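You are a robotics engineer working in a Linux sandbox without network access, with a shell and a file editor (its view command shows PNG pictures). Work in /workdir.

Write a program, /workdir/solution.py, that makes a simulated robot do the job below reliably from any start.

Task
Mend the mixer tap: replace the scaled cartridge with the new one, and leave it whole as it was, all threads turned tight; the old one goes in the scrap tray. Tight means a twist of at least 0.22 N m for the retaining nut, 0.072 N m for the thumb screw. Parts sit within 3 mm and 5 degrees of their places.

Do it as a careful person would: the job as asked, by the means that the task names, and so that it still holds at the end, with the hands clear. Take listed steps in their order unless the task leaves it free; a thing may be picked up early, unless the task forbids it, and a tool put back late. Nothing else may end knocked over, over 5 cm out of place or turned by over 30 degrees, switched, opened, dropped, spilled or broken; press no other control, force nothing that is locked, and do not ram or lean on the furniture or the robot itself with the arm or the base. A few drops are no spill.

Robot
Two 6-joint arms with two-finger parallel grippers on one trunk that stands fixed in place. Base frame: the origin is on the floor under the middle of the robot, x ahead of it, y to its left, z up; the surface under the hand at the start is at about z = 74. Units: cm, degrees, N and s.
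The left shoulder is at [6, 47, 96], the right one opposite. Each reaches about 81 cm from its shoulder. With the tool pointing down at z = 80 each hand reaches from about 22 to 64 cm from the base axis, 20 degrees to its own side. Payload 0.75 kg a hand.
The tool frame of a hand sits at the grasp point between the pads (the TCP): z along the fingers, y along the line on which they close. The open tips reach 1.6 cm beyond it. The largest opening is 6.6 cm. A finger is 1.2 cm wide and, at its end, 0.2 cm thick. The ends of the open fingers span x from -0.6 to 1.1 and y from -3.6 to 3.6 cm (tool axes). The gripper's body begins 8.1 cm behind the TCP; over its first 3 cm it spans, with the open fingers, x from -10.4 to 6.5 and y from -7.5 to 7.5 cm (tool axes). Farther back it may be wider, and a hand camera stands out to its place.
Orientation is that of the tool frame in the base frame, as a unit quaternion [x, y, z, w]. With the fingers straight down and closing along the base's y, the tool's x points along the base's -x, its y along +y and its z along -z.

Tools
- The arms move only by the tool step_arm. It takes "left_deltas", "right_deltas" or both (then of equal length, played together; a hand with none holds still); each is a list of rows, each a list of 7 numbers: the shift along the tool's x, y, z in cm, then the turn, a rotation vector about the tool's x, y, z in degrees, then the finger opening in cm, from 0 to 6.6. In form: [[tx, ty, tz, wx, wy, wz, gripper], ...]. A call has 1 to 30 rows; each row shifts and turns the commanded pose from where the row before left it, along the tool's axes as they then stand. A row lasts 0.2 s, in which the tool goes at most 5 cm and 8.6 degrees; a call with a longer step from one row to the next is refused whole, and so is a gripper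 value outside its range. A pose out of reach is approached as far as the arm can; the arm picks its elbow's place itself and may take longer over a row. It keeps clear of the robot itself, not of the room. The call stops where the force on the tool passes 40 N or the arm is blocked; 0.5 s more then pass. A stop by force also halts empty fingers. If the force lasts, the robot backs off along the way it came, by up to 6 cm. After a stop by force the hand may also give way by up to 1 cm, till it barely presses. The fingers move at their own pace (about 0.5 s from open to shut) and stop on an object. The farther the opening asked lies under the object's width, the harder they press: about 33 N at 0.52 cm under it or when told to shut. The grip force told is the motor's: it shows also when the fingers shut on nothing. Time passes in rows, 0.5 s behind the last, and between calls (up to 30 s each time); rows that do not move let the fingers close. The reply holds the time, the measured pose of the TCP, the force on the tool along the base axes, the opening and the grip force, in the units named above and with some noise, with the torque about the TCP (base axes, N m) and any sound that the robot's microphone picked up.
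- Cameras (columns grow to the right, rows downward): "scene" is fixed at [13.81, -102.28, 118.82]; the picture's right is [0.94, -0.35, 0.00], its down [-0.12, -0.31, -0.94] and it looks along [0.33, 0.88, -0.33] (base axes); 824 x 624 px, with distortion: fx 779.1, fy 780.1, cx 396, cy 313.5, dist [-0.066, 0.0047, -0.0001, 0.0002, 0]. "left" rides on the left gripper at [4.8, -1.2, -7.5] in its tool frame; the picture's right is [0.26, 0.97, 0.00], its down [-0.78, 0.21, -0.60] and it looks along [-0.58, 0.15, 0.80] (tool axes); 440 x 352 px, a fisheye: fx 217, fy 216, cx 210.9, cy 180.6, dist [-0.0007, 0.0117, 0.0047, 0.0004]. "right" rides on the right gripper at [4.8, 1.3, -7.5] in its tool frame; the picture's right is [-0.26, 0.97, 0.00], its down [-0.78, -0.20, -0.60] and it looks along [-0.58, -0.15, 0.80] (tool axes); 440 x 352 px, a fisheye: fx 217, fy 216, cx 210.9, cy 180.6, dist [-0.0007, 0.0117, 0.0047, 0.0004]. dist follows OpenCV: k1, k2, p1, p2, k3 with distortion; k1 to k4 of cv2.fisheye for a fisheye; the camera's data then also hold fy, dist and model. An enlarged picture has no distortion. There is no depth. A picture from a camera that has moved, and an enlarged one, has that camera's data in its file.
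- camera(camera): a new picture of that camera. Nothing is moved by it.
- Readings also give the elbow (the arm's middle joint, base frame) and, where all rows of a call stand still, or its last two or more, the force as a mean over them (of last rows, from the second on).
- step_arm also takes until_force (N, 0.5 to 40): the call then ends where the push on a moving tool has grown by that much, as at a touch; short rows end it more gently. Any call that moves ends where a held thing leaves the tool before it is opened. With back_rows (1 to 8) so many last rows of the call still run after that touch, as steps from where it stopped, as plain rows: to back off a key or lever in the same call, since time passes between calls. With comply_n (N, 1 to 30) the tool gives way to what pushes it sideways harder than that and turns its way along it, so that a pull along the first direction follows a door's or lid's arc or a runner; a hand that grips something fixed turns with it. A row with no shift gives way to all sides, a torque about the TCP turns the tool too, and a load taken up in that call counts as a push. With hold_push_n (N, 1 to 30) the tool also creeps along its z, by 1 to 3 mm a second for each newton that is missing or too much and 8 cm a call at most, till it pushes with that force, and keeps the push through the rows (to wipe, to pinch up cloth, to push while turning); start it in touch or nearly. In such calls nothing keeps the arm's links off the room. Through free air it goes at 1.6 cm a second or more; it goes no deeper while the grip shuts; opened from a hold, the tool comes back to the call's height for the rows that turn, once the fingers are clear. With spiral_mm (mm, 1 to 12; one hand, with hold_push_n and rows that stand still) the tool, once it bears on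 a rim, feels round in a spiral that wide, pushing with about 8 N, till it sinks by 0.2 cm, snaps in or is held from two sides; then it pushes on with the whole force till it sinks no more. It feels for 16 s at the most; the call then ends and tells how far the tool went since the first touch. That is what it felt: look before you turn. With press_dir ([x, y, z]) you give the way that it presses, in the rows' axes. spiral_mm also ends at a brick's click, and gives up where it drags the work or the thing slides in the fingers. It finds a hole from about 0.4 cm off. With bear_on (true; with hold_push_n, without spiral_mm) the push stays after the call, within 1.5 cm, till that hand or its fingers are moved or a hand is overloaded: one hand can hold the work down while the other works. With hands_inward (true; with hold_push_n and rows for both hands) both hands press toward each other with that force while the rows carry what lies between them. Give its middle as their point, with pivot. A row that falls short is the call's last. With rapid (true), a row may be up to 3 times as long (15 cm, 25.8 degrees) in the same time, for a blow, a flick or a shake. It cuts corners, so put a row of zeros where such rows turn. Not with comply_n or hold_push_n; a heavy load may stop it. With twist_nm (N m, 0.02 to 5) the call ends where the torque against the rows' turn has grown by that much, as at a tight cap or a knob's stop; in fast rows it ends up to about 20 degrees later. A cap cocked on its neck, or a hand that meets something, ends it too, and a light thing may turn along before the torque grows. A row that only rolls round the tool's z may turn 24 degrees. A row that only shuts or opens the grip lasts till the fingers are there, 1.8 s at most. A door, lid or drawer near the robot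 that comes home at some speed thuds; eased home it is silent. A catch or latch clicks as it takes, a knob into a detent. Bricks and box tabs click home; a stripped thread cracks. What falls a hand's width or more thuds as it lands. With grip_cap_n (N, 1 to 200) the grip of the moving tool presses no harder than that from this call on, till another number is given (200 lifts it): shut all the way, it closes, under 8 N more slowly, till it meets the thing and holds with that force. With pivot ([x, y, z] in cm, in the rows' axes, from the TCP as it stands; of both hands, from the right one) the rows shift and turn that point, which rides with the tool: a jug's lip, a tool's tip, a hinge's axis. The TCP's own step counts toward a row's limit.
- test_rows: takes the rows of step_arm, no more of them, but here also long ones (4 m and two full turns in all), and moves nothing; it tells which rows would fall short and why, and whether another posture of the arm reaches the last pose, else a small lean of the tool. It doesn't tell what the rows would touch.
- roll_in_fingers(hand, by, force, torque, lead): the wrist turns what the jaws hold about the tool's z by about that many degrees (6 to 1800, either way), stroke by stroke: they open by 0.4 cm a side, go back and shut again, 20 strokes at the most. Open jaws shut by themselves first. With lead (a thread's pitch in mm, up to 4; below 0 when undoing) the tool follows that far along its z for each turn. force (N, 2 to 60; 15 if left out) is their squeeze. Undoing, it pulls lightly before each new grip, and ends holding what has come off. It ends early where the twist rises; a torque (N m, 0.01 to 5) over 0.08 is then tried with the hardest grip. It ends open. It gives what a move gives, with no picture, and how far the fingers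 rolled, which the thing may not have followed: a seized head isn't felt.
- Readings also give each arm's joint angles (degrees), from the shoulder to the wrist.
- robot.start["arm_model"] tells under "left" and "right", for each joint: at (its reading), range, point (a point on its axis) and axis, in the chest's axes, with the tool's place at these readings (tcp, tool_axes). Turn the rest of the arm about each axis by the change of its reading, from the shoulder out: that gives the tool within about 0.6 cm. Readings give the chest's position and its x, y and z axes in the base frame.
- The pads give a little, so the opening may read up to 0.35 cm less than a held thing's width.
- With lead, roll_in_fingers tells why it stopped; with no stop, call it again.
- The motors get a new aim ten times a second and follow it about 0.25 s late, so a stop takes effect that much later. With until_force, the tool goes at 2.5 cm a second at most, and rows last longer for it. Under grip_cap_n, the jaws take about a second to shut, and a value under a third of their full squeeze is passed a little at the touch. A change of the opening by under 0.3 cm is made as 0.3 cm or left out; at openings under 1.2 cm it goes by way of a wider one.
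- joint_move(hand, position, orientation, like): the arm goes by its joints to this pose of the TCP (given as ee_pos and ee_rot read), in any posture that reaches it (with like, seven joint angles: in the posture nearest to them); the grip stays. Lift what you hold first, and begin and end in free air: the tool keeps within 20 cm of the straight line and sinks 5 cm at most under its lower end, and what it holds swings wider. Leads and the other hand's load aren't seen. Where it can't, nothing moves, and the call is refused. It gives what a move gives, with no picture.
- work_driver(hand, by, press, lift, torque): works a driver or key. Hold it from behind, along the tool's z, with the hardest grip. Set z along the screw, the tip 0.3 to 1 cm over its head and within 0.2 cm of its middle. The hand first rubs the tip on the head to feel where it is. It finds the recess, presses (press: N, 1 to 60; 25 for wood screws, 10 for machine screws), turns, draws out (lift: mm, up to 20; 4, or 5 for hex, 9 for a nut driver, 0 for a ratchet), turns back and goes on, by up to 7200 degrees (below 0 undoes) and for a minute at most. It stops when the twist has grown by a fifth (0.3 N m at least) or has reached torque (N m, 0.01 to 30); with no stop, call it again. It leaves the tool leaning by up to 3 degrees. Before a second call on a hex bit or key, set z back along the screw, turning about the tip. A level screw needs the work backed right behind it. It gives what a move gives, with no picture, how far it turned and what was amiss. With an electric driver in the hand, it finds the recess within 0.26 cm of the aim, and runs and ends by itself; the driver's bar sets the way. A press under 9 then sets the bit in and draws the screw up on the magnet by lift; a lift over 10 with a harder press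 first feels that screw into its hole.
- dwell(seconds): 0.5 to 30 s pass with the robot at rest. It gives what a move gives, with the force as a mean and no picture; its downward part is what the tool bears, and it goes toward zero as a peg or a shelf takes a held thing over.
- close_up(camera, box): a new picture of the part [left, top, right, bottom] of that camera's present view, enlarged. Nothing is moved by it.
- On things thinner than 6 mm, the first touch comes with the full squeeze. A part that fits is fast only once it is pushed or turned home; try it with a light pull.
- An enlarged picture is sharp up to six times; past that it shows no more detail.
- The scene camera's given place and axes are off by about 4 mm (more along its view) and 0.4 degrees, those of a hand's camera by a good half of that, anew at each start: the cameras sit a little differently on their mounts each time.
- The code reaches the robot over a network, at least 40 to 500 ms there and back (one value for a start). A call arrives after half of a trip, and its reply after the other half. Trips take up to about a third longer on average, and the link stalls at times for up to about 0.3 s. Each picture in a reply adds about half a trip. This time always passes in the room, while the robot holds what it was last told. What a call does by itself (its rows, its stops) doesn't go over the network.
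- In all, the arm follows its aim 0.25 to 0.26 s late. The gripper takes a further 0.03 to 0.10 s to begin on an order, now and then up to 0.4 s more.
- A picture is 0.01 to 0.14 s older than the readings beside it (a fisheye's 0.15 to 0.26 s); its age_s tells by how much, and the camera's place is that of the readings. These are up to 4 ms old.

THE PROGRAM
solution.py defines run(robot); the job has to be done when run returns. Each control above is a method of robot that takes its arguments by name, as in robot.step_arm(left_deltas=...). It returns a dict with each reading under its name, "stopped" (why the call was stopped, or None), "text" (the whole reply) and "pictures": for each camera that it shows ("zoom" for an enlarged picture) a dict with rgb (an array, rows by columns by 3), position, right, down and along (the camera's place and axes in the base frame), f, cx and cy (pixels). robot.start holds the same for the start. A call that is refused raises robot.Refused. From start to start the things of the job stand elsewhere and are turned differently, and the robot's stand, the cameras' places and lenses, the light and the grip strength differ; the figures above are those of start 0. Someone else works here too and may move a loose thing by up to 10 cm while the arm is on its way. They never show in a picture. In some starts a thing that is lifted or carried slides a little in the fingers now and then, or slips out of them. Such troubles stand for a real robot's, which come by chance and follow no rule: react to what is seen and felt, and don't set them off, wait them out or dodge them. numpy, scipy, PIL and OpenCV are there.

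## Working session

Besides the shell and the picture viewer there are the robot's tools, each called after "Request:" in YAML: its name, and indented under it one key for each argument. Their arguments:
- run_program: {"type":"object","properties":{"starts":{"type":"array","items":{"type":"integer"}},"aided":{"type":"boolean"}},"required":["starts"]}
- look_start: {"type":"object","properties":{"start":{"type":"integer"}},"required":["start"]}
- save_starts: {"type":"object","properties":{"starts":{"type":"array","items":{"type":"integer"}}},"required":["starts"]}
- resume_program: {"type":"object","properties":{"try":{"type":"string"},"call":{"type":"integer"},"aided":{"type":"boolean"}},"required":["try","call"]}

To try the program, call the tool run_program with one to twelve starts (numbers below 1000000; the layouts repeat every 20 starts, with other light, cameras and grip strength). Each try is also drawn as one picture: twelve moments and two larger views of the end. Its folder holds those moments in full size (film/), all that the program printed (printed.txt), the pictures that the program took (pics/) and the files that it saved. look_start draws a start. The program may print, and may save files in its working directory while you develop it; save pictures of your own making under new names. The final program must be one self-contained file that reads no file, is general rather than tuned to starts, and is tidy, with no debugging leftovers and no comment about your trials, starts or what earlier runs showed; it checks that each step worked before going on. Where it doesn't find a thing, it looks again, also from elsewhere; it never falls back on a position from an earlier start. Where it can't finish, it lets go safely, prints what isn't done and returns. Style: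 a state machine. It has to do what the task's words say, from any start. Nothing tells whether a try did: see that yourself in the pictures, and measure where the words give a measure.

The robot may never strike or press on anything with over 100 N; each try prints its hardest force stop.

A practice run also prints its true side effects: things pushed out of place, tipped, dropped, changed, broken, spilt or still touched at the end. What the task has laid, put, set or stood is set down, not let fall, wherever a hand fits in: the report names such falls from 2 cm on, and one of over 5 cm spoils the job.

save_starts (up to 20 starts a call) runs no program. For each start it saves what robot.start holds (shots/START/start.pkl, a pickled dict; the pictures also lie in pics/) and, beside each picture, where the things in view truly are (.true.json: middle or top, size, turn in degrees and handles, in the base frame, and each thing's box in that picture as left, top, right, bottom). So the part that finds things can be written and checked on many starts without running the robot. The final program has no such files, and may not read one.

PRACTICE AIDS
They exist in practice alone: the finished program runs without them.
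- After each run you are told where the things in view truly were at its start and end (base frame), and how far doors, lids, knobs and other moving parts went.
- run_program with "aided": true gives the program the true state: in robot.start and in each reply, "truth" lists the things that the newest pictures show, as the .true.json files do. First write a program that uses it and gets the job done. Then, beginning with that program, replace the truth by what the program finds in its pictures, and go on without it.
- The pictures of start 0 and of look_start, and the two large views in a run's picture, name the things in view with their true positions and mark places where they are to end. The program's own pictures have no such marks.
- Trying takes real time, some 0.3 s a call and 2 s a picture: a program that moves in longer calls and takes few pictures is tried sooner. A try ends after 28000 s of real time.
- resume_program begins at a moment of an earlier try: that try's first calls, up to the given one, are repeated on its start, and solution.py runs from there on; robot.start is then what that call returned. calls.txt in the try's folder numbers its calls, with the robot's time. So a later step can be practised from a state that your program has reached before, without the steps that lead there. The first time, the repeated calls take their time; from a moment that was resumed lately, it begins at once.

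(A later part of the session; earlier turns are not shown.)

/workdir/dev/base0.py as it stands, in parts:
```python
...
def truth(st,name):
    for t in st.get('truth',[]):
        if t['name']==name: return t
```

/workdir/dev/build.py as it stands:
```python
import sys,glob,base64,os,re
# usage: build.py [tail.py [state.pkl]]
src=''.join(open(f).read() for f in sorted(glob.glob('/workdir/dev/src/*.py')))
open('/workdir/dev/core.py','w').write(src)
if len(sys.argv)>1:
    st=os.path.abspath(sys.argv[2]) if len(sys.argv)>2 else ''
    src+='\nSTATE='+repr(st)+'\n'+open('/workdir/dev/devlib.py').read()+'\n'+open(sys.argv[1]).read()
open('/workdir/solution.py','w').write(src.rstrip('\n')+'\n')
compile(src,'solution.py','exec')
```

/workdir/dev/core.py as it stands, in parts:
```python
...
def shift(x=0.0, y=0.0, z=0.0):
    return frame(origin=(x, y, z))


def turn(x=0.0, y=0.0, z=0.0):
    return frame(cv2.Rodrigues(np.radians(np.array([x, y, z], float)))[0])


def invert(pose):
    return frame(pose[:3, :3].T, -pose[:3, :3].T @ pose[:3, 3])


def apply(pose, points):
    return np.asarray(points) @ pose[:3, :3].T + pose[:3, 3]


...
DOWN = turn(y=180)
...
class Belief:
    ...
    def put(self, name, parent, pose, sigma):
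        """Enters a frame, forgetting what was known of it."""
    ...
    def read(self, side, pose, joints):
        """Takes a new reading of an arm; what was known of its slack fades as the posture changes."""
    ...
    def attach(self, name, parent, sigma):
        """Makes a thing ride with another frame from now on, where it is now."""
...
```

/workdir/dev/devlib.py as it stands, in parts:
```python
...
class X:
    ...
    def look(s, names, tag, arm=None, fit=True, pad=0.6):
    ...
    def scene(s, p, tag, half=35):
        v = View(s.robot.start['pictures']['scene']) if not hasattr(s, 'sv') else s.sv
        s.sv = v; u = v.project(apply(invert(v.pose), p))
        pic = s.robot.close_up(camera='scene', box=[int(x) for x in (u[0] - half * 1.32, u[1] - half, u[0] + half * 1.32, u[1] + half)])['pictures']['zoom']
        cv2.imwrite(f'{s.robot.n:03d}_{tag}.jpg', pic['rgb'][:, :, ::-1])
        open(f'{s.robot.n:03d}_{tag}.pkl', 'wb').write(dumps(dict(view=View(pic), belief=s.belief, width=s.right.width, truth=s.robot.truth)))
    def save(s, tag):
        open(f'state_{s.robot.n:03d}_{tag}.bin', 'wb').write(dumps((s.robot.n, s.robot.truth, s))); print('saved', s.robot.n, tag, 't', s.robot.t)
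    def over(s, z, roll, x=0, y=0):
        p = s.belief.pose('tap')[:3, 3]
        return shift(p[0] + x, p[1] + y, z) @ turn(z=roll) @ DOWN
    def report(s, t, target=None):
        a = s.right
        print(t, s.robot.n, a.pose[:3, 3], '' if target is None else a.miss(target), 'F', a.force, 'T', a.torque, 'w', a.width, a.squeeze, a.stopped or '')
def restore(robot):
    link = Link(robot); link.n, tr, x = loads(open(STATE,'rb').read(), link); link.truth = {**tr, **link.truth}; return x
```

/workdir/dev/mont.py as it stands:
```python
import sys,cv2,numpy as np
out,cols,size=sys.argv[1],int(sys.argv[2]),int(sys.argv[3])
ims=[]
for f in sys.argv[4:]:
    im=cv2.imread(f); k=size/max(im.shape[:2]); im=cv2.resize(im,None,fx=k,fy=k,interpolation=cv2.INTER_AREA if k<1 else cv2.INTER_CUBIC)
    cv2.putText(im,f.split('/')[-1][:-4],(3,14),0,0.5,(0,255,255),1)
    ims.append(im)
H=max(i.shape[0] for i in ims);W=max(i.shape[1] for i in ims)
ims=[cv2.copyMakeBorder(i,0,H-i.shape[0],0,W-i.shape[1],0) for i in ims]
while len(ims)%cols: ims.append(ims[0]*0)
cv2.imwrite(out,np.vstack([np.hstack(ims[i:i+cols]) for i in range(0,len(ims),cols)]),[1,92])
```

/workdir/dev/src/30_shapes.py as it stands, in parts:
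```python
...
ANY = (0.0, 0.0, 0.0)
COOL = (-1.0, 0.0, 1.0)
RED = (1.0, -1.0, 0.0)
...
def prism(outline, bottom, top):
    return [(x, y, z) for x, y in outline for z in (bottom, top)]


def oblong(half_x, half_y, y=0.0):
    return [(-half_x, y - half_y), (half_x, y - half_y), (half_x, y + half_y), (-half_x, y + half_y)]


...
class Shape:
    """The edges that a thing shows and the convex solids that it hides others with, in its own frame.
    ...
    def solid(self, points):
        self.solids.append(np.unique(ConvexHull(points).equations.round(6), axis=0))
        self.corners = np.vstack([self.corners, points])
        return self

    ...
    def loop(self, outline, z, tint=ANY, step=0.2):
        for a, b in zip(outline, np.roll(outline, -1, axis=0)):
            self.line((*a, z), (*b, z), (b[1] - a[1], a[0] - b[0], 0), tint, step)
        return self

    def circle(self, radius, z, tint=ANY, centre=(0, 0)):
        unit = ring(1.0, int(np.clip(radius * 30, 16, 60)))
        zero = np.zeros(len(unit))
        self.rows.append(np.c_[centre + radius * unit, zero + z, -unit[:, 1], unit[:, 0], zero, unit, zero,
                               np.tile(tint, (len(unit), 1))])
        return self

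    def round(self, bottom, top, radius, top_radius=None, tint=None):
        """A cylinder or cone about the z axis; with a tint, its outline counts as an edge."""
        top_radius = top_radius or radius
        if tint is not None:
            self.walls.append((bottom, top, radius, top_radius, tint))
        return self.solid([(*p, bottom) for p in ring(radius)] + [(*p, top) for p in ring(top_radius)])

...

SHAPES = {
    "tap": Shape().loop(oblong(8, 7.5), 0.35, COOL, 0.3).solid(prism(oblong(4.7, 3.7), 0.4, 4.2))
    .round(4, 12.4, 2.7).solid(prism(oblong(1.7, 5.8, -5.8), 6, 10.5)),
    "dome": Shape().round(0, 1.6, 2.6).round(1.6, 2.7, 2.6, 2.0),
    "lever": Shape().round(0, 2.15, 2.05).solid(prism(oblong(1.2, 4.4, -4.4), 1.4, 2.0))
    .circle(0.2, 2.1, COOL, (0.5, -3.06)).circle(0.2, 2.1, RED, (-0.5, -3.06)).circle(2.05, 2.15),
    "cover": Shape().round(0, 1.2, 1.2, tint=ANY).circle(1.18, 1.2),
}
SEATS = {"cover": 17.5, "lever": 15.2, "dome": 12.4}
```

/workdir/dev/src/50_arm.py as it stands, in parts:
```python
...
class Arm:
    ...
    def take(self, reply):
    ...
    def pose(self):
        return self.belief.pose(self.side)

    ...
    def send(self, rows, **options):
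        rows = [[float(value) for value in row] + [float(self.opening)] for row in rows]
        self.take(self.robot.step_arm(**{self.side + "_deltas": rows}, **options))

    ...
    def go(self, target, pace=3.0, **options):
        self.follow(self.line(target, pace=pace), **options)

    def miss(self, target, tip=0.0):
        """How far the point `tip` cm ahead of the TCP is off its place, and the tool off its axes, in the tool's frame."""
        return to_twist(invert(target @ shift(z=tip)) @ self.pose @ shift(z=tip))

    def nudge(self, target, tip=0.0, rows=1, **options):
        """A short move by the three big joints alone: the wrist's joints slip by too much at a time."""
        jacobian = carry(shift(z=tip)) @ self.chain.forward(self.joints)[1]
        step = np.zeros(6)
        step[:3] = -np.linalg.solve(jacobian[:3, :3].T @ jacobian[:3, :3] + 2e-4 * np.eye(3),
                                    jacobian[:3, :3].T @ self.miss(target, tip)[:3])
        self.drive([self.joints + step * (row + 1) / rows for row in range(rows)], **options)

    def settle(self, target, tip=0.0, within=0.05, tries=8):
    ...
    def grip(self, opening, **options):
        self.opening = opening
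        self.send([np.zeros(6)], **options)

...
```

View /tmp/a.jpg

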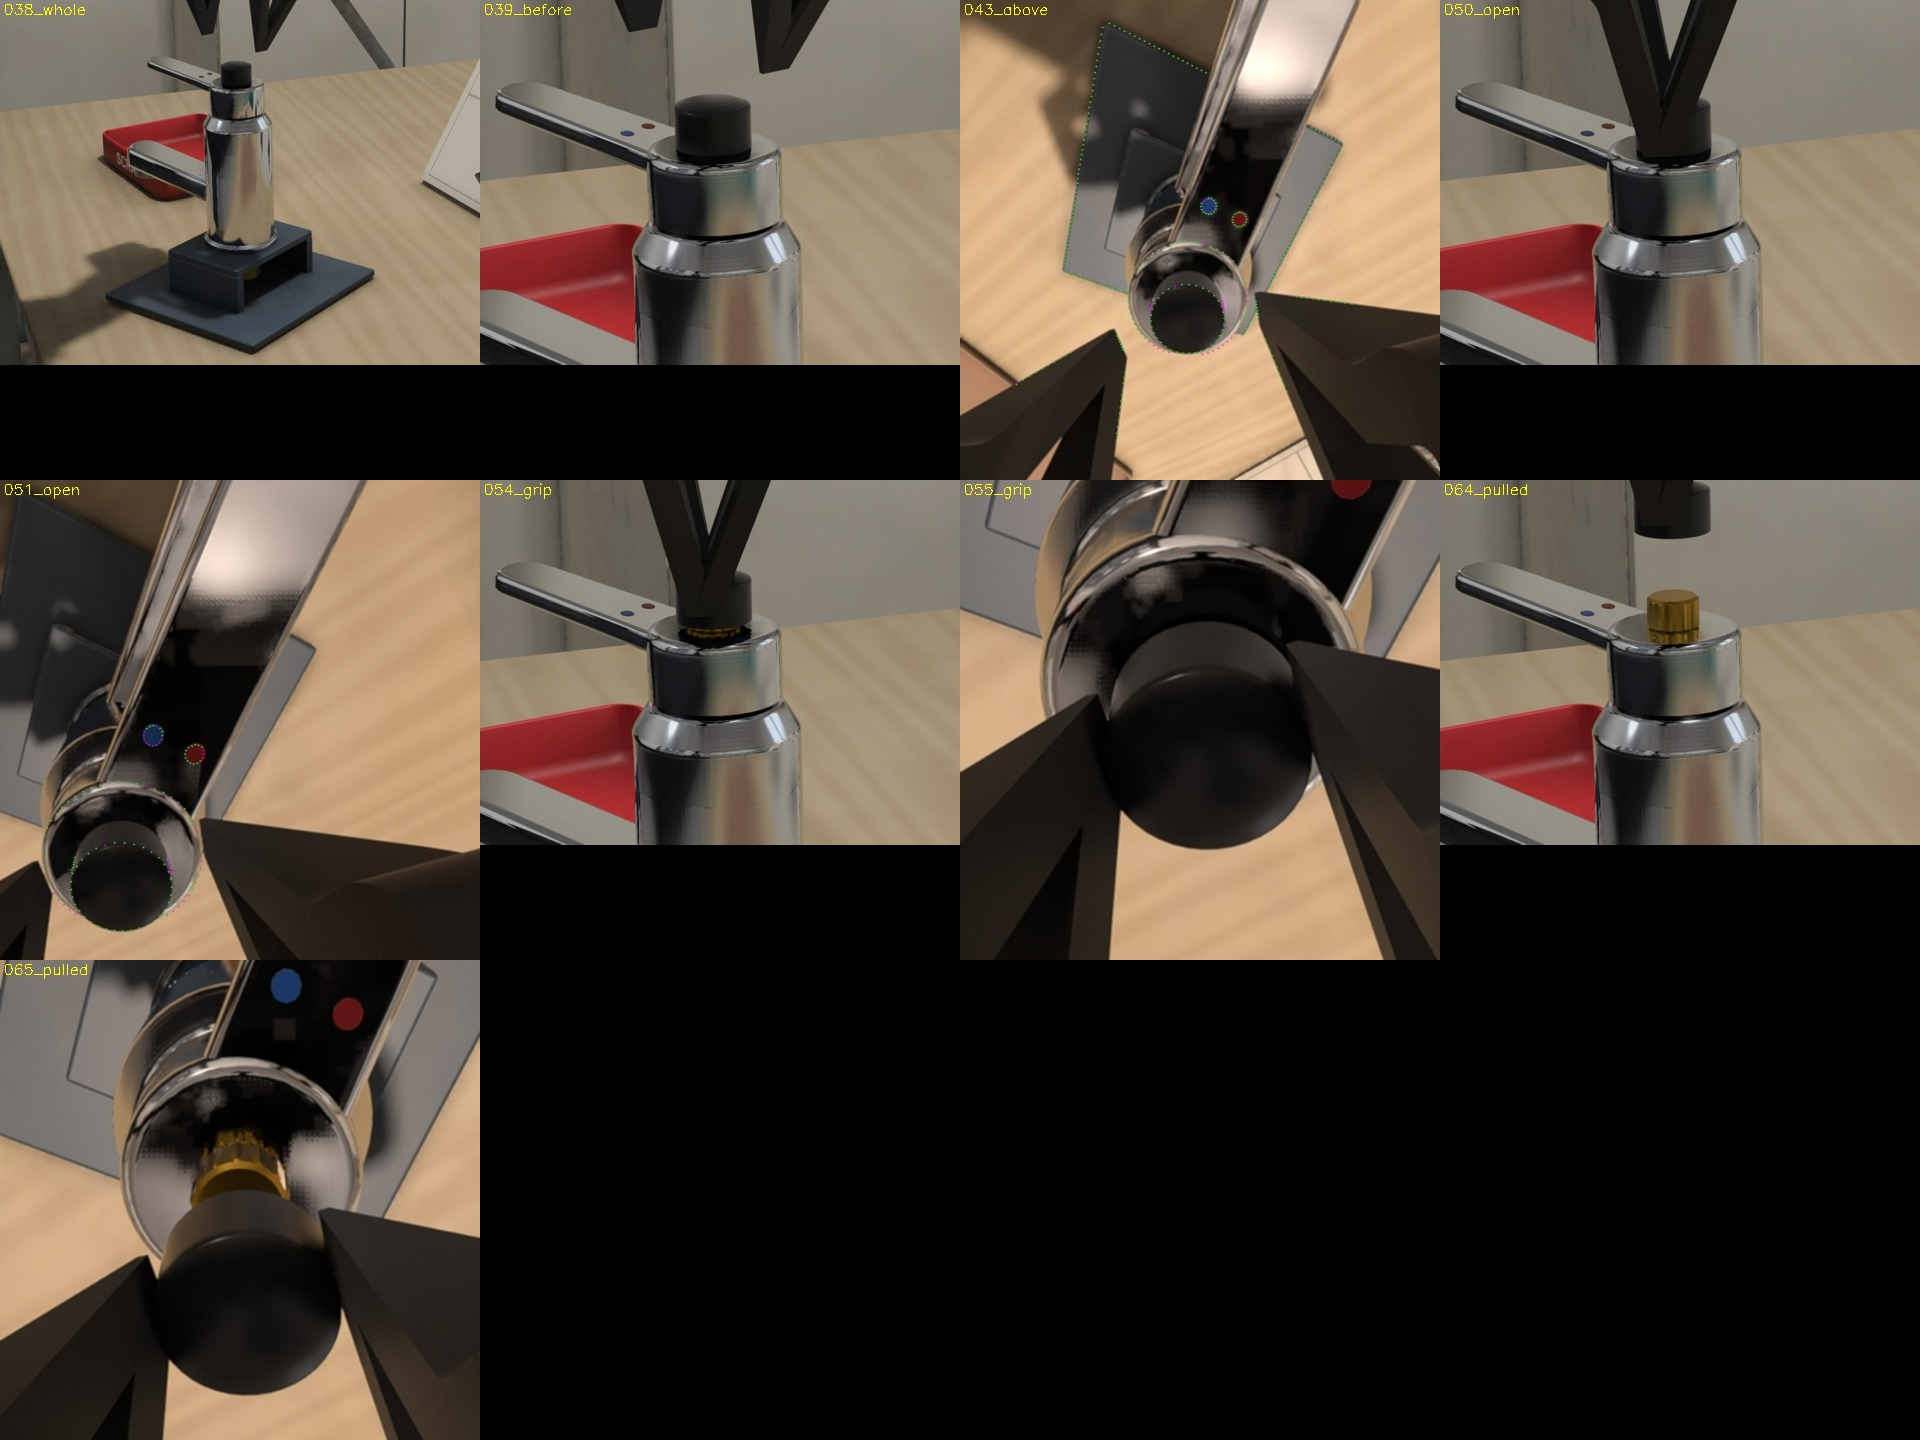

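```bash
cd /workdir && python3 - <<'E'
s=open('dev/src/30_shapes.py').read()
a=s.index('SHAPES = {')
s=s[:a]+'''SHAPES = {
    "tap": Shape().loop(oblong(8, 7.5), 0.35, COOL, 0.3).solid(prism(oblong(4.7, 3.7), 0.4, 4.2))
    .round(4, 12.4, 2.7).solid(prism(oblong(1.7, 5.8, -5.8), 6, 10.5)),
    "dome": Shape().round(0, 1.6, 2.6, tint=ANY).round(1.6, 2.7, 2.6, 2.0).circle(2.6, 1.6),
    "lever": Shape().round(0, 2.15, 2.05).solid(prism(oblong(1.2, 4.4, -4.4), 1.4, 2.0))
    .circle(0.2, 2.1, COOL, (0.5, -3.06)).circle(0.2, 2.1, RED, (-0.5, -3.06)),
    "cover": Shape().round(0, 1.2, 1.2, tint=ANY).circle(1.18, 1.2),
    "screw": Shape().round(0, 1.0, 0.8, tint=ANY).circle(0.78, 0.95),
    "holder": Shape().round(0, 1.2, 1.2, tint=ANY).circle(1.2, 1.2).circle(1.2, 0),
    "new": Shape().round(0, 3.6, 1.75, tint=COOL).circle(1.75, 3.5, COOL).circle(1.75, 0, COOL).round(3.6, 5, 1.2).round(5, 6.6, 0.6),
}
SEATS = {"cover": 17.5, "lever": 15.2, "dome": 12.4}
'''
open('dev/src/30_shapes.py','w').write(s)
s=open('dev/devlib.py').read()
s=s.replace("def restore(robot):","""    def lower(s, T, tip=1.6, step=.3, tag='lower', n=12):
        a = s.right
        for i in range(n):
            m = a.miss(T, tip)
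            if m[2] > -.06: break
            a.nudge(T @ shift(z=min(0, m[2] + step)), tip, rows=2); s.report(tag, T)
    def tr(s, name):
        t = s.robot.truth.get(name); print('TRUTH', t and {k: v for k, v in t.items() if k != 'box'})
def restore(robot):""")
open('dev/devlib.py','w').write(s)
E
cat > dev/e4.py <<'E'
def run(robot):
    x = restore(robot); a = x.right; b = x.belief; top = b.pose('tap')[:3, 3] + [0, 0, 16.5]
    x.tr('thumb screw')
    b.put('cover', 'right', shift(z=1.85) @ DOWN, [.1, .03, .1, 1, 1, 1])
    b.put('screw', 'tap', shift(z=17.5), [.02, .02, .05, .2, .2, 1])
    x.look(['cover'], 'held')
    t = x.robot.truth['brown parts tray']; tray = shift(*t['centre'][:2], 74.4) @ turn(z=t['yaw']); x.tray = tray
    b.put('new', None, tray @ shift(8, 8), [.2, .2, .03, .1, .1, 1]); b.put('holder', None, tray @ shift(-8.5, 8.5), [.5, .5, .03, .1, .1, 1])
    a.go(x.over(99, -20)); p = apply(tray, [0, 0, 0])
    a.go(shift(p[0] + 5, p[1], 99) @ turn(z=-20) @ DOWN, rest=1); x.look(['new', 'holder'], 'survey', pad=4)
    for n, z, roll in (('new', 88, -20), ('new', 85, -90), ('holder', 84, -90), ('holder', 80, -30)):
        p = b.pose(n)[:3, 3]; T = shift(p[0], p[1], z) @ turn(z=roll) @ DOWN @ shift(x=-2.5); a.go(T, rest=1); x.look([n], n)
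        print(n, b.pose(n)[:3, 3], apply(invert(tray), b.pose(n)[:3, 3]))
    x.scene(b.pose('new')[:3, 3] + [0, 0, 3.3], 'new', 52); x.scene(b.pose('holder')[:3, 3], 'holder', 52)
    p = apply(tray, [-8, 0, 0]); T = shift(*p) @ turn(z=-30) @ invert(b.pose('cover', 'right'))
    T = shift(*T[:3, 3]) @ turn(z=-30) @ DOWN
    a.go(shift(z=4) @ T); a.go(shift(z=.8) @ T, pace=1); a.settle(shift(z=.8) @ T); x.report('pre', T)
    x.lower(T @ shift(z=.3), step=.2, n=8)
    a.grip(3.5); x.report('open', T); b.attach('cover', None, [.03] * 3 + [.3] * 3)
    a.go(shift(z=3) @ T, pace=1, rest=1); x.look(['cover'], 'placed', pad=1); x.tr('screw cover'); print(b.pose('cover')[:3, 3])
    a.go(shift(z=22) @ T); a.opening = 3.2
    T = x.over(95.5, -20); a.go(shift(z=3) @ T); a.go(T); a.settle(T); x.look(['tap', 'lever', 'screw'], 'above'); x.look(['screw'], 'screw', pad=2)
    x.tr('thumb screw')
    T = x.over(93.35, -20); a.go(T, pace=.5); a.settle(T); x.report('at screw', T); x.scene(top, 'atscrew', 45)
    x.save('at_screw')
    for i in range(3):
        a.take(x.robot.roll_in_fingers(hand='right', by=-360, force=15, lead=-.8)); x.report('rolled', T); print(a.text[-400:]); x.scene(top, 'rolled', 45); x.tr('thumb screw')
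E
python3 dev/build.py dev/e4.py runs/007_start0/state_065_cover_off.bin
```

```text
(no output)
```

Request:
resume_program:
  try: "007_start0"
  call: 65
  aided: true

```text
start 0: the program ran to its end; ended at 280 s after 50 calls; force stops 0; side effects: none; picture: runs/008_start0/film.png
truly, at the start (base frame, cm): mixer body middle [39.0, -11.0, 80.7], turned -146.0 degrees; new cartridge middle [55.6, -55.8, 77.7], turned -88.0 degrees; mixer lever middle [38.2, -9.8, 90.7], turned -146.0 degrees; dome shroud middle [40.1, -12.6, 87.8], turned -146.0 degrees; screw cover middle [40.1, -12.6, 92.2], turned -146.0 degrees; scrap top [42.9, 16.4, 74.4], turned -79.0 degrees; scrap tray middle [42.9, 16.4, 75.5], turned -79.0 degrees; brown parts tray middle [47.2, -48.1, 74.8], turned -88.0 degrees
truly, at the end (base frame, cm): mixer body middle [39.0, -11.0, 80.7], turned -146.0 degrees; new cartridge middle [55.5, -55.7, 77.7], turned -88.0 degrees; mixer lever middle [38.2, -9.8, 90.6], turned -146.0 degrees; dome shroud middle [40.0, -12.6, 87.8], turned -146.0 degrees; thumb screw middle [40.0, -12.6, 91.7], turned -152.0 degrees; screw cover middle [46.8, -40.0, 75.1], turned -151.0 degrees; scrap top [42.9, 16.4, 74.4], turned -79.0 degrees; scrap tray middle [42.9, 16.4, 75.5], turned -79.0 degrees; tap leaflet middle [75.6, -15.7, 87.3], turned -83.0 degrees; brown parts tray middle [47.2, -48.1, 74.8], turned -88.0 degrees
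0.04  0.01  0.01 -0.05 -0.09 -0.06]
  fit screw n 35 share 0.89 surprise 2.1 [ 0.05 -0.04 -0.07  0.08  0.05  0.  ]
  fit screw n 35 share 0.80 surprise 0.5 [ 0.01 -0.    0.02 -0.03  0.01  0.  ]
TRUTH {'name': 'thumb screw', 'centre': [40.1, -12.6, 91.5], 'size': [1.6, 1.6, 1.9], 'yaw': -146.0, 'tilt': 0, 'foot_top_z': [90.5, 92.4]}
at screw 108 [ 40.08 -12.62  93.29] [-0.   -0.02  0.06 -0.13  0.11  0.17] F [0.5 0.7 2.4] T [-0.06  0.12  0.  ] w 3.14 0.0 
saved 109 at_screw t 140.7
rolled 110 [ 40.15 -12.61  93.3 ] [ -0.06   0.01   0.05  -0.06  -0.71 159.35] F [-1.1 -2.  -1.2] T [ 0.11 -0.04  0.  ] w 2.47 0.1 
, -0.016, 0.037]
right_force: [-1.1, -2.0, -1.2]
right_mean force: [-0.77, -1.09, -0.96]
right_ft_torque: [0.11, -0.04, 0.0]
right_width: 2.47
right_grasp_force: 0.1
right_joint angles: [44.7, 30.2, 0.0, 70.8, -1.7, 83.3, -132.5]
right_elbow: [20.41, -32.79, 118.89]
chest position: [-0.0, -0.01, 96.0]
chest axes: [[1.0, 0.0, 0.0], [0.0, 1.0, 0.0], [0.0, 0.0, 1.0]]
fingers rolled: -360.0
strokes: 5
TRUTH {'name': 'thumb screw', 'centre': [40.0, -12.6, 91.5], 'size': [1.6, 1.6, 1.9], 'yaw': -149.0, 'tilt': 0, 'foot_top_z': [90.6, 92.5]}
rolled 112 [ 40.13 -12.62  93.28] [ -0.05  -0.01   0.07  -0.    -0.7  160.5 ] F [-0.7 -0.8 -0.2] T [ 0.13 -0.1   0.02] w 6.6 0.0 
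3, -0.016, 0.037]
right_force: [-0.7, -0.8, -0.2]
right_mean force: [-0.98, -0.89, -0.61]
right_ft_torque: [0.13, -0.1, 0.02]
right_width: 6.6
right_grasp_force: 0.0
right_joint angles: [44.7, 30.2, 0.0, 70.9, -1.6, 83.2, -131.4]
right_elbow: [20.41, -32.79, 118.89]
chest position: [-0.0, -0.01, 96.0]
chest axes: [[1.0, 0.0, 0.0], [0.0, 1.0, 0.0], [0.0, 0.0, 1.0]]
fingers rolled: -360.0
strokes: 3
TRUTH {'name': 'thumb screw', 'centre': [40.0, -12.6, 91.6], 'size': [1.6, 1.6, 1.9], 'yaw': -151.0, 'tilt': 0, 'foot_top_z': [90.7, 92.6]}
rolled 114 [ 40.15 -12.64  93.16] [ -0.08  -0.02   0.19   0.    -0.86 161.08] F [-1.   0.1 -0.1] T [ 0.14 -0.08  0.03] w 4.46 0.1 
38, -0.016, 0.038]
right_force: [-1.0, 0.1, -0.1]
right_mean force: [-0.88, -1.0, -0.73]
right_ft_torque: [0.14, -0.08, 0.03]
right_width: 4.46
right_grasp_force: 0.1
right_joint angles: [44.6, 30.3, 0.0, 70.9, -1.7, 83.1, -130.9]
right_elbow: [20.41, -32.7, 118.89]
chest position: [-0.0, -0.01, 96.0]
chest axes: [[1.0, 0.0, 0.0], [0.0, 1.0, 0.0], [0.0, 0.0, 1.0]]
fingers rolled: -360.0
strokes: 3
TRUTH {'name': 'thumb screw', 'centre': [40.0, -12.6, 91.7], 'size': [1.6, 1.6, 1.9], 'yaw': -152.0, 'tilt': 0, 'foot_top_z': [90.7, 92.6]}
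```

```bash
cd /workdir/runs/008_start0 && head -42 printed.txt | cut -c1-220; python3 ../../dev/mont.py /tmp/a.jpg 5 380 [01]*_*.jpg; grep roll_in calls_log.txt | cut -c1-400
```

```text
TRUTH {'name': 'thumb screw', 'centre': [40.1, -12.6, 91.5], 'size': [1.6, 1.6, 1.9], 'yaw': -146.0, 'tilt': 0, 'foot_top_z': [90.5, 92.4]}
  fit cover n 37 share 0.81 surprise 2.4 [ 0.03 -0.   -0.23 -0.27 -0.7  -0.  ]
  fit new n 67 share 0.85 surprise 3.0 [-0.51  0.97  0.02  0.01  0.09  0.42]
  fit holder n 71 share 0.92 surprise 0.7 [-0.15  0.24  0.06  0.04  0.01 -0.03]
  fit new n 117 share 0.66 surprise 4.0 [-0.15  0.24 -0.27  0.07 -0.11 -0.37]
new [ 55.71 -55.74  74.38] [ 7.93  8.24 -0.02]
  fit new n 117 share 0.65 surprise 3.2 [-0.05 -0.1  -0.11 -0.17 -0.12  0.2 ]
new [ 55.76 -55.76  74.38] [ 7.96  8.29 -0.02]
  fit holder n 68 share 0.93 surprise 3.5 [ 0.1  -0.04  0.17  0.03 -0.03 -0.01]
holder [ 55.58 -39.29  74.47] [-8.52  8.68  0.07]
  fit holder n 67 share 0.94 surprise 1.4 [ 0.05  0.01  0.01  0.06 -0.04  0.04]
holder [ 55.6  -39.31  74.46] [-8.49  8.7   0.06]
pre 83 [ 46.95 -40.1   77.25] [-0.02  0.03 -0.78 -0.04  0.05 -0.46] F [-1.8 -0.9 -1.8] T [ 0.    0.04 -0.01] w 2.26 15.0 
lower 84 [ 46.95 -40.11  77.12] [-0.03  0.02 -0.95 -0.05  0.05 -0.09] F [-5.2 -1.2  1.7] T [-0.06 -0.03  0.01] w 2.26 15.5 
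lower 85 [ 46.89 -40.1   76.93] [ 0.03 -0.   -0.76 -0.02  0.16 -0.09] F [-3.1 -0.7  1.5] T [-0.06  0.15  0.05] w 2.26 15.9 
lower 86 [ 46.89 -40.18  76.65] [-0.01 -0.07 -0.48  0.4   0.42 -0.2 ] F [-5.9 -0.8  2.4] T [ 0.08 -0.12 -0.04] w 2.26 15.7 
lower 87 [ 46.95 -40.16  76.51] [-0.05 -0.03 -0.34  0.42  0.53  0.02] F [-6.8 -0.5  5.8] T [ 0.07  0.03 -0.01] w 2.26 15.6 
lower 88 [ 47.02 -40.16  76.52] [-0.11  0.01 -0.35  0.4   0.41 -0.46] F [-8.4 -1.8  6.7] T [-0.03 -0.14  0.03] w 2.26 15.0 
lower 89 [ 47.06 -40.16  76.49] [-0.15  0.03 -0.32  0.59  0.73 -0.21] F [-8.3 -2.7 12.6] T [ 0.11 -0.19 -0.04] w 2.26 16.2 
lower 90 [ 47.12 -40.13  76.37] [-0.19  0.08 -0.2   0.69  0.71 -0.1 ] F [-7.3 -3.1 15.2] T [ 0.08 -0.13 -0.1 ] w 2.28 16.6 
lower 91 [ 47.12 -40.13  76.33] [-0.19  0.08 -0.16  0.66  0.6  -0.1 ] F [-0.5 -1.6 18.1] T [-0.1   0.08 -0.01] w 2.26 16.0 
open 92 [ 47.   -40.15  76.1 ] [-0.09  0.    0.37  0.83  0.79 -0.21] F [-1.6 -2.6 14. ] T [ 0.14 -0.29  0.01] w 3.41 0.0 
  fit cover n 51 share 0.76 surprise 5.1 [ 0.12  0.01  0.17 -0.07 -0.15  0.  ]
TRUTH {'name': 'screw cover', 'centre': [46.8, -40.0, 75.1], 'size': [2.4, 2.4, 1.4], 'yaw': -151.0, 'tilt': 0, 'foot_top_z': [74.4, 75.8]}
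[ 47.02 -40.19  74.17]
  fit tap n 135 share 0.99 surprise 1.8 [ 0.01  0.05  0.06  0.05 -0.06 -0.02]
  fit lever n 32 share 0.44 surprise 1.9 [-0.04  0.01  0.01 -0.05 -0.09 -0.06]
  fit screw n 35 share 0.89 surprise 2.1 [ 0.05 -0.04 -0.07  0.08  0.05  0.  ]
  fit screw n 35 share 0.80 surprise 0.5 [ 0.01 -0.    0.02 -0.03  0.01  0.  ]
TRUTH {'name': 'thumb screw', 'centre': [40.1, -12.6, 91.5], 'size': [1.6, 1.6, 1.9], 'yaw': -146.0, 'tilt': 0, 'foot_top_z': [90.5, 92.4]}
at screw 108 [ 40.08 -12.62  93.29] [-0.   -0.02  0.06 -0.13  0.11  0.17] F [0.5 0.7 2.4] T [-0.06  0.12  0.  ] w 3.14 0.0 
saved 109 at_screw t 140.7
rolled 110 [ 40.15 -12.61  93.3 ] [ -0.06   0.01   0.05  -0.06  -0.71 159.35] F [-1.1 -2.  -1.2] T [ 0.11 -0.04  0.  ] w 2.47 0.1 
, -0.016, 0.037]
right_force: [-1.1, -2.0, -1.2]
right_mean force: [-0.77, -1.09, -0.96]
right_ft_torque: [0.11, -0.04, 0.0]
right_width: 2.47
right_grasp_force: 0.1
right_joint angles: [44.7, 30.2, 0.0, 70.8, -1.7, 83.3, -132.5]
right_elbow: [20.41, -32.79, 118.89]
chest position: [-0.0, -0.01, 96.0]
110 184.3 roll_in_fingers {'hand': 'right', 'by': -360, 'force': 15, 'lead': -0.8} -> [40.69, -13.52, 93.27] [-1.1, -2.0, -1.2] [0.11, -0.04, 0.0] 2.47 0.1 ['fingers rolled: -360.0', 'strokes: 5']
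112 234.9 roll_in_fingers {'hand': 'right', 'by': -360, 'force': 15, 'lead': -0.8} -> [40.67, -13.53, 93.25] [-0.7, -0.8, -0.2] [0.13, -0.1, 0.02] 6.6 0.0 ['fingers rolled: -360.0', 'strokes: 3']
114 279.4 roll_in_fingers {'hand': 'right', 'by': -360, 'force': 15, 'lead': -0.8} -> [40.69, -13.55, 93.13] [-1.0, 0.1, -0.1] [0.14, -0.08, 0.03] 4.46 0.1 ['fingers rolled: -360.0', 'strokes: 3']
```

View /tmp/a.jpg

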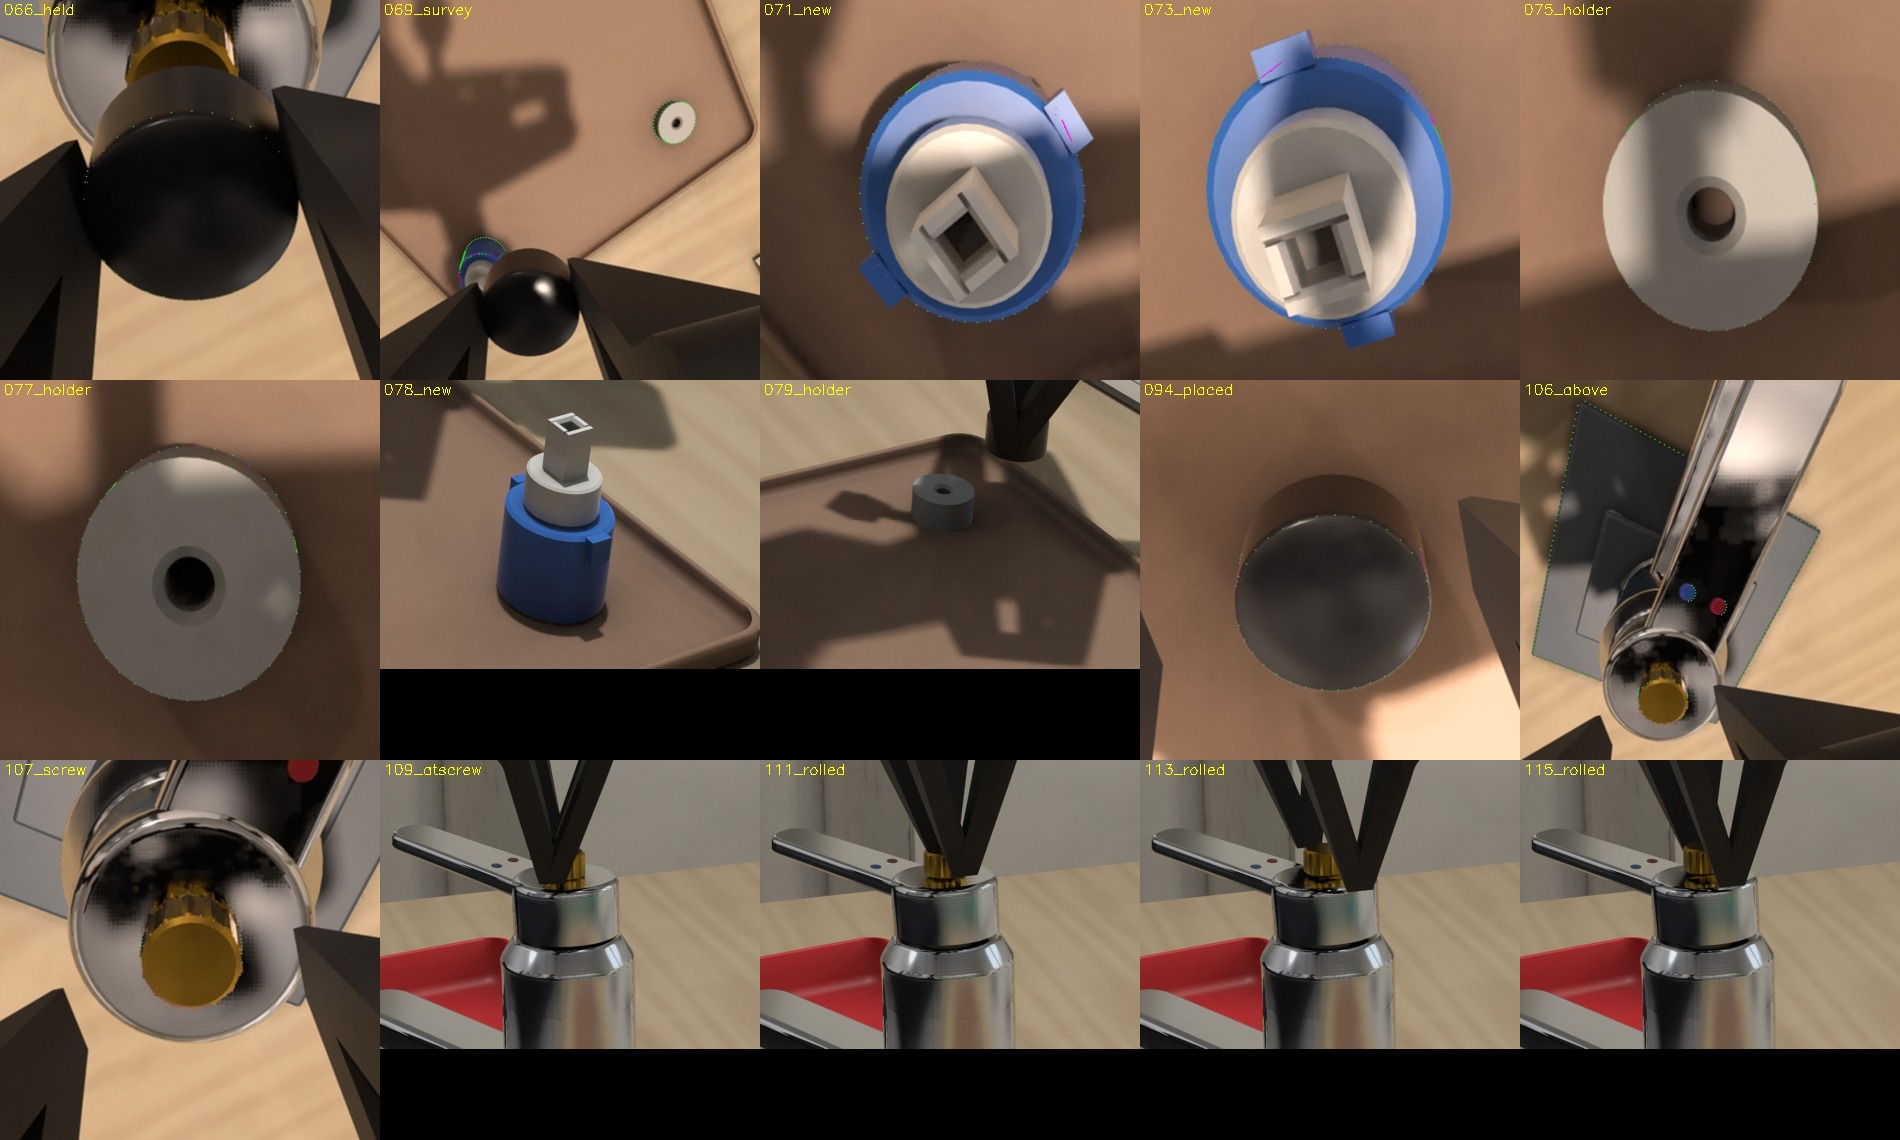

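```bash
cd /workdir && python3 - <<'E'
s=open('dev/devlib.py').read()
s=s.replace("def restore(robot):","""    def roll(s, by, step=24, rest=0, **k):
        n = int(np.ceil(abs(by) / step)); s.right.send([[0, 0, 0, 0, 0, by / n]] * n + [[0] * 6] * rest, **k)
    def heard(s): return [l for l in s.right.text.split('\\n') if 'heard' in l]
def restore(robot):""")
open('dev/devlib.py','w').write(s)
E
cat > dev/e5.py <<'E'
def run(robot):
    x = restore(robot); a = x.right; b = x.belief; top = b.pose('tap')[:3, 3] + [0, 0, 16.5]
    T = x.over(93.35, -20)
    def q(t, c=0):
        l = x.robot.last; print(t, 'cmd %.1f q6 %.1f' % (c, a.joints[5]), 'Tz', a.torque[2], l.get('right_mean torque', ''), 'F', a.force, 'p', a.pose[:3, 3], 'w', a.width, a.squeeze, x.heard(), a.stopped or '')
    print({k: v for k, v in x.robot.last.items() if 'allow' in k})
    a.grip(0, grip_cap_n=200); q('grip'); c = a.joints[5]
    for d in [2] * 4 + [-2] * 14 + [-5] * 4 + [5] * 4 + [2] * 12:
        x.roll(d); c += d; q('roll', c)
    x.tr('thumb screw')
    for i in range(9):
        a.grip(2.6); x.roll(165 - a.joints[5]); q('back')
        a.grip(0); q('grip'); x.roll(-330); q('turned')
        z = a.pose[2, 3]; a.nudge(a.pose @ shift(z=-.3)); q('pull'); 
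        x.scene(top, 'rolled', 45); x.tr('thumb screw')
        if a.pose[2, 3] > z + .15:
            a.nudge(a.pose @ shift(z=-.4)); q('pull2'); x.scene(top, 'rolled', 45); x.tr('thumb screw'); break
        a.nudge(a.pose @ shift(z=.1))
    x.save('undone')
E
python3 dev/build.py dev/e5.py runs/008_start0/state_109_at_screw.bin
```

```text
(no output)
```

Request:
resume_program:
  try: "008_start0"
  call: 109
  aided: true

```text
start 0: the program ran to its end; ended at 239 s after 75 calls; force stops 0; side effects: mx screw is still touched; picture: runs/009_start0/film.png
truly, at the start (base frame, cm): mixer body middle [39.0, -11.0, 80.7], turned -146.0 degrees; new cartridge middle [55.6, -55.8, 77.7], turned -88.0 degrees; mixer lever middle [38.2, -9.8, 90.7], turned -146.0 degrees; dome shroud middle [40.1, -12.6, 87.8], turned -146.0 degrees; screw cover middle [40.1, -12.6, 92.2], turned -146.0 degrees; scrap top [42.9, 16.4, 74.4], turned -79.0 degrees; scrap tray middle [42.9, 16.4, 75.5], turned -79.0 degrees; brown parts tray middle [47.2, -48.1, 74.8], turned -88.0 degrees
truly, at the end (base frame, cm): mixer body middle [39.0, -11.0, 80.7], turned -146.0 degrees; new cartridge middle [55.6, -55.7, 77.7], turned -88.0 degrees; mixer lever middle [38.2, -9.8, 90.6], turned -148.0 degrees; dome shroud middle [40.0, -12.6, 87.8], turned -146.0 degrees; thumb screw middle [40.0, -12.6, 92.5], turned 55.0 degrees; screw cover middle [46.8, -40.0, 75.1], turned -154.0 degrees; scrap top [42.9, 16.4, 74.4], turned -79.0 degrees; scrap tray middle [42.9, 16.4, 75.5], turned -79.0 degrees; tap leaflet middle [75.6, -15.7, 87.3], turned -83.0 degrees; brown parts tray middle [47.2, -48.1, 74.8], turned -88.0 degrees
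42 33.2 [] 
pull cmd 0.0 q6 -164.6 Tz 0.0  F [ 3.8  5.9 -4.8] p [ 40.07 -12.65  93.03] w 1.42 33.2 [] 
TRUTH {'name': 'thumb screw', 'centre': [40.1, -12.6, 91.5], 'size': [1.6, 1.6, 1.9], 'yaw': -179.0, 'tilt': 0, 'foot_top_z': [90.6, 92.5]}
back cmd 0.0 q6 164.5 Tz -0.01  F [4.3 3.8 2.2] p [ 39.92 -12.54  92.99] w 2.62 0.1 [] 
grip cmd 0.0 q6 164.7 Tz 0.02  F [2.7 1.8 0. ] p [ 40.11 -12.65  93.04] w 1.42 32.7 [] 
turned cmd 0.0 q6 -164.7 Tz -0.01  F [0.8 1.4 2.6] p [ 40.09 -12.65  93.08] w 1.42 33.2 [] 
pull cmd 0.0 q6 -165.1 Tz 0.0  F [ 6.1  6.3 -4.9] p [ 40.08 -12.64  93.05] w 1.42 33.2 [] 
TRUTH {'name': 'thumb screw', 'centre': [40.1, -12.6, 91.6], 'size': [1.6, 1.6, 1.9], 'yaw': 150.0, 'tilt': 0, 'foot_top_z': [90.7, 92.6]}
back cmd 0.0 q6 164.3 Tz 0.06  F [-0.1 -0.1 -0.7] p [ 40.04 -12.69  93.08] w 2.62 0.0 [] 
grip cmd 0.0 q6 164.5 Tz 0.06  F [-1.1 -1.1  0. ] p [ 40.07 -12.71  93.1 ] w 1.42 33.0 [] 
turned cmd 0.0 q6 -164.7 Tz -0.02  F [2.8 2.  3.4] p [ 40.04 -12.68  93.15] w 1.42 32.9 [] 
pull cmd 0.0 q6 -165.2 Tz 0.0  F [ 8.8  9.  -4.4] p [ 40.01 -12.67  93.13] w 1.42 32.9 [] 
TRUTH {'name': 'thumb screw', 'centre': [40.0, -12.6, 91.7], 'size': [1.6, 1.6, 1.9], 'yaw': 119.0, 'tilt': 0, 'foot_top_z': [90.7, 92.6]}
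back cmd 0.0 q6 164.7 Tz 0.0  F [-2.  -0.9 -1. ] p [ 40.01 -12.64  93.21] w 2.62 0.0 [] 
grip cmd 0.0 q6 164.9 Tz 0.02  F [4.5 4.8 3.2] p [ 40.06 -12.72  93.19] w 1.42 33.0 [] 
turned cmd 0.0 q6 -164.4 Tz 0.01  F [-2.  -1.7 -0.1] p [ 40.01 -12.7   93.26] w 1.42 33.3 [] 
pull cmd 0.0 q6 -164.8 Tz -0.02  F [ 6.4  6.8 -1.8] p [ 40.   -12.7   93.23] w 1.42 33.1 [] 
TRUTH {'name': 'thumb screw', 'centre': [40.0, -12.6, 91.8], 'size': [1.6, 1.6, 1.9], 'yaw': 87.0, 'tilt': 0, 'foot_top_z': [90.8, 92.7]}
back cmd 0.0 q6 164.5 Tz 0.03  F [4.  4.3 1.5] p [ 39.99 -12.62  93.31] w 2.62 0.0 [] 
grip cmd 0.0 q6 164.8 Tz 0.02  F [3.7 2.9 0.2] p [ 40.06 -12.67  93.3 ] w 1.42 32.7 [] 
turned cmd 0.0 q6 -164.6 Tz -0.02  F [2.3 2.8 0. ] p [ 40.03 -12.63  93.34] w 1.42 32.8 [] 
pull cmd 0.0 q6 -165.0 Tz 0.01  F [ 3.9  3.7 -2.7] p [ 40.06 -12.64  93.65] w 1.42 33.3 [] 
TRUTH {'name': 'thumb screw', 'centre': [40.0, -12.6, 92.1], 'size': [1.6, 1.6, 1.9], 'yaw': 55.0, 'tilt': 1, 'foot_top_z': [91.2, 93.1]}
pull2 cmd 0.0 q6 -165.0 Tz -0.02  F [ 3.2  2.3 -3.3] p [ 40.02 -12.66  93.99] w 1.42 33.2 [] 
TRUTH {'name': 'thumb screw', 'centre': [40.0, -12.6, 92.5], 'size': [1.6, 1.6, 1.9], 'yaw': 55.0, 'tilt': 1, 'foot_top_z': [91.5, 93.4]}
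saved 184 undone t 238.7
```

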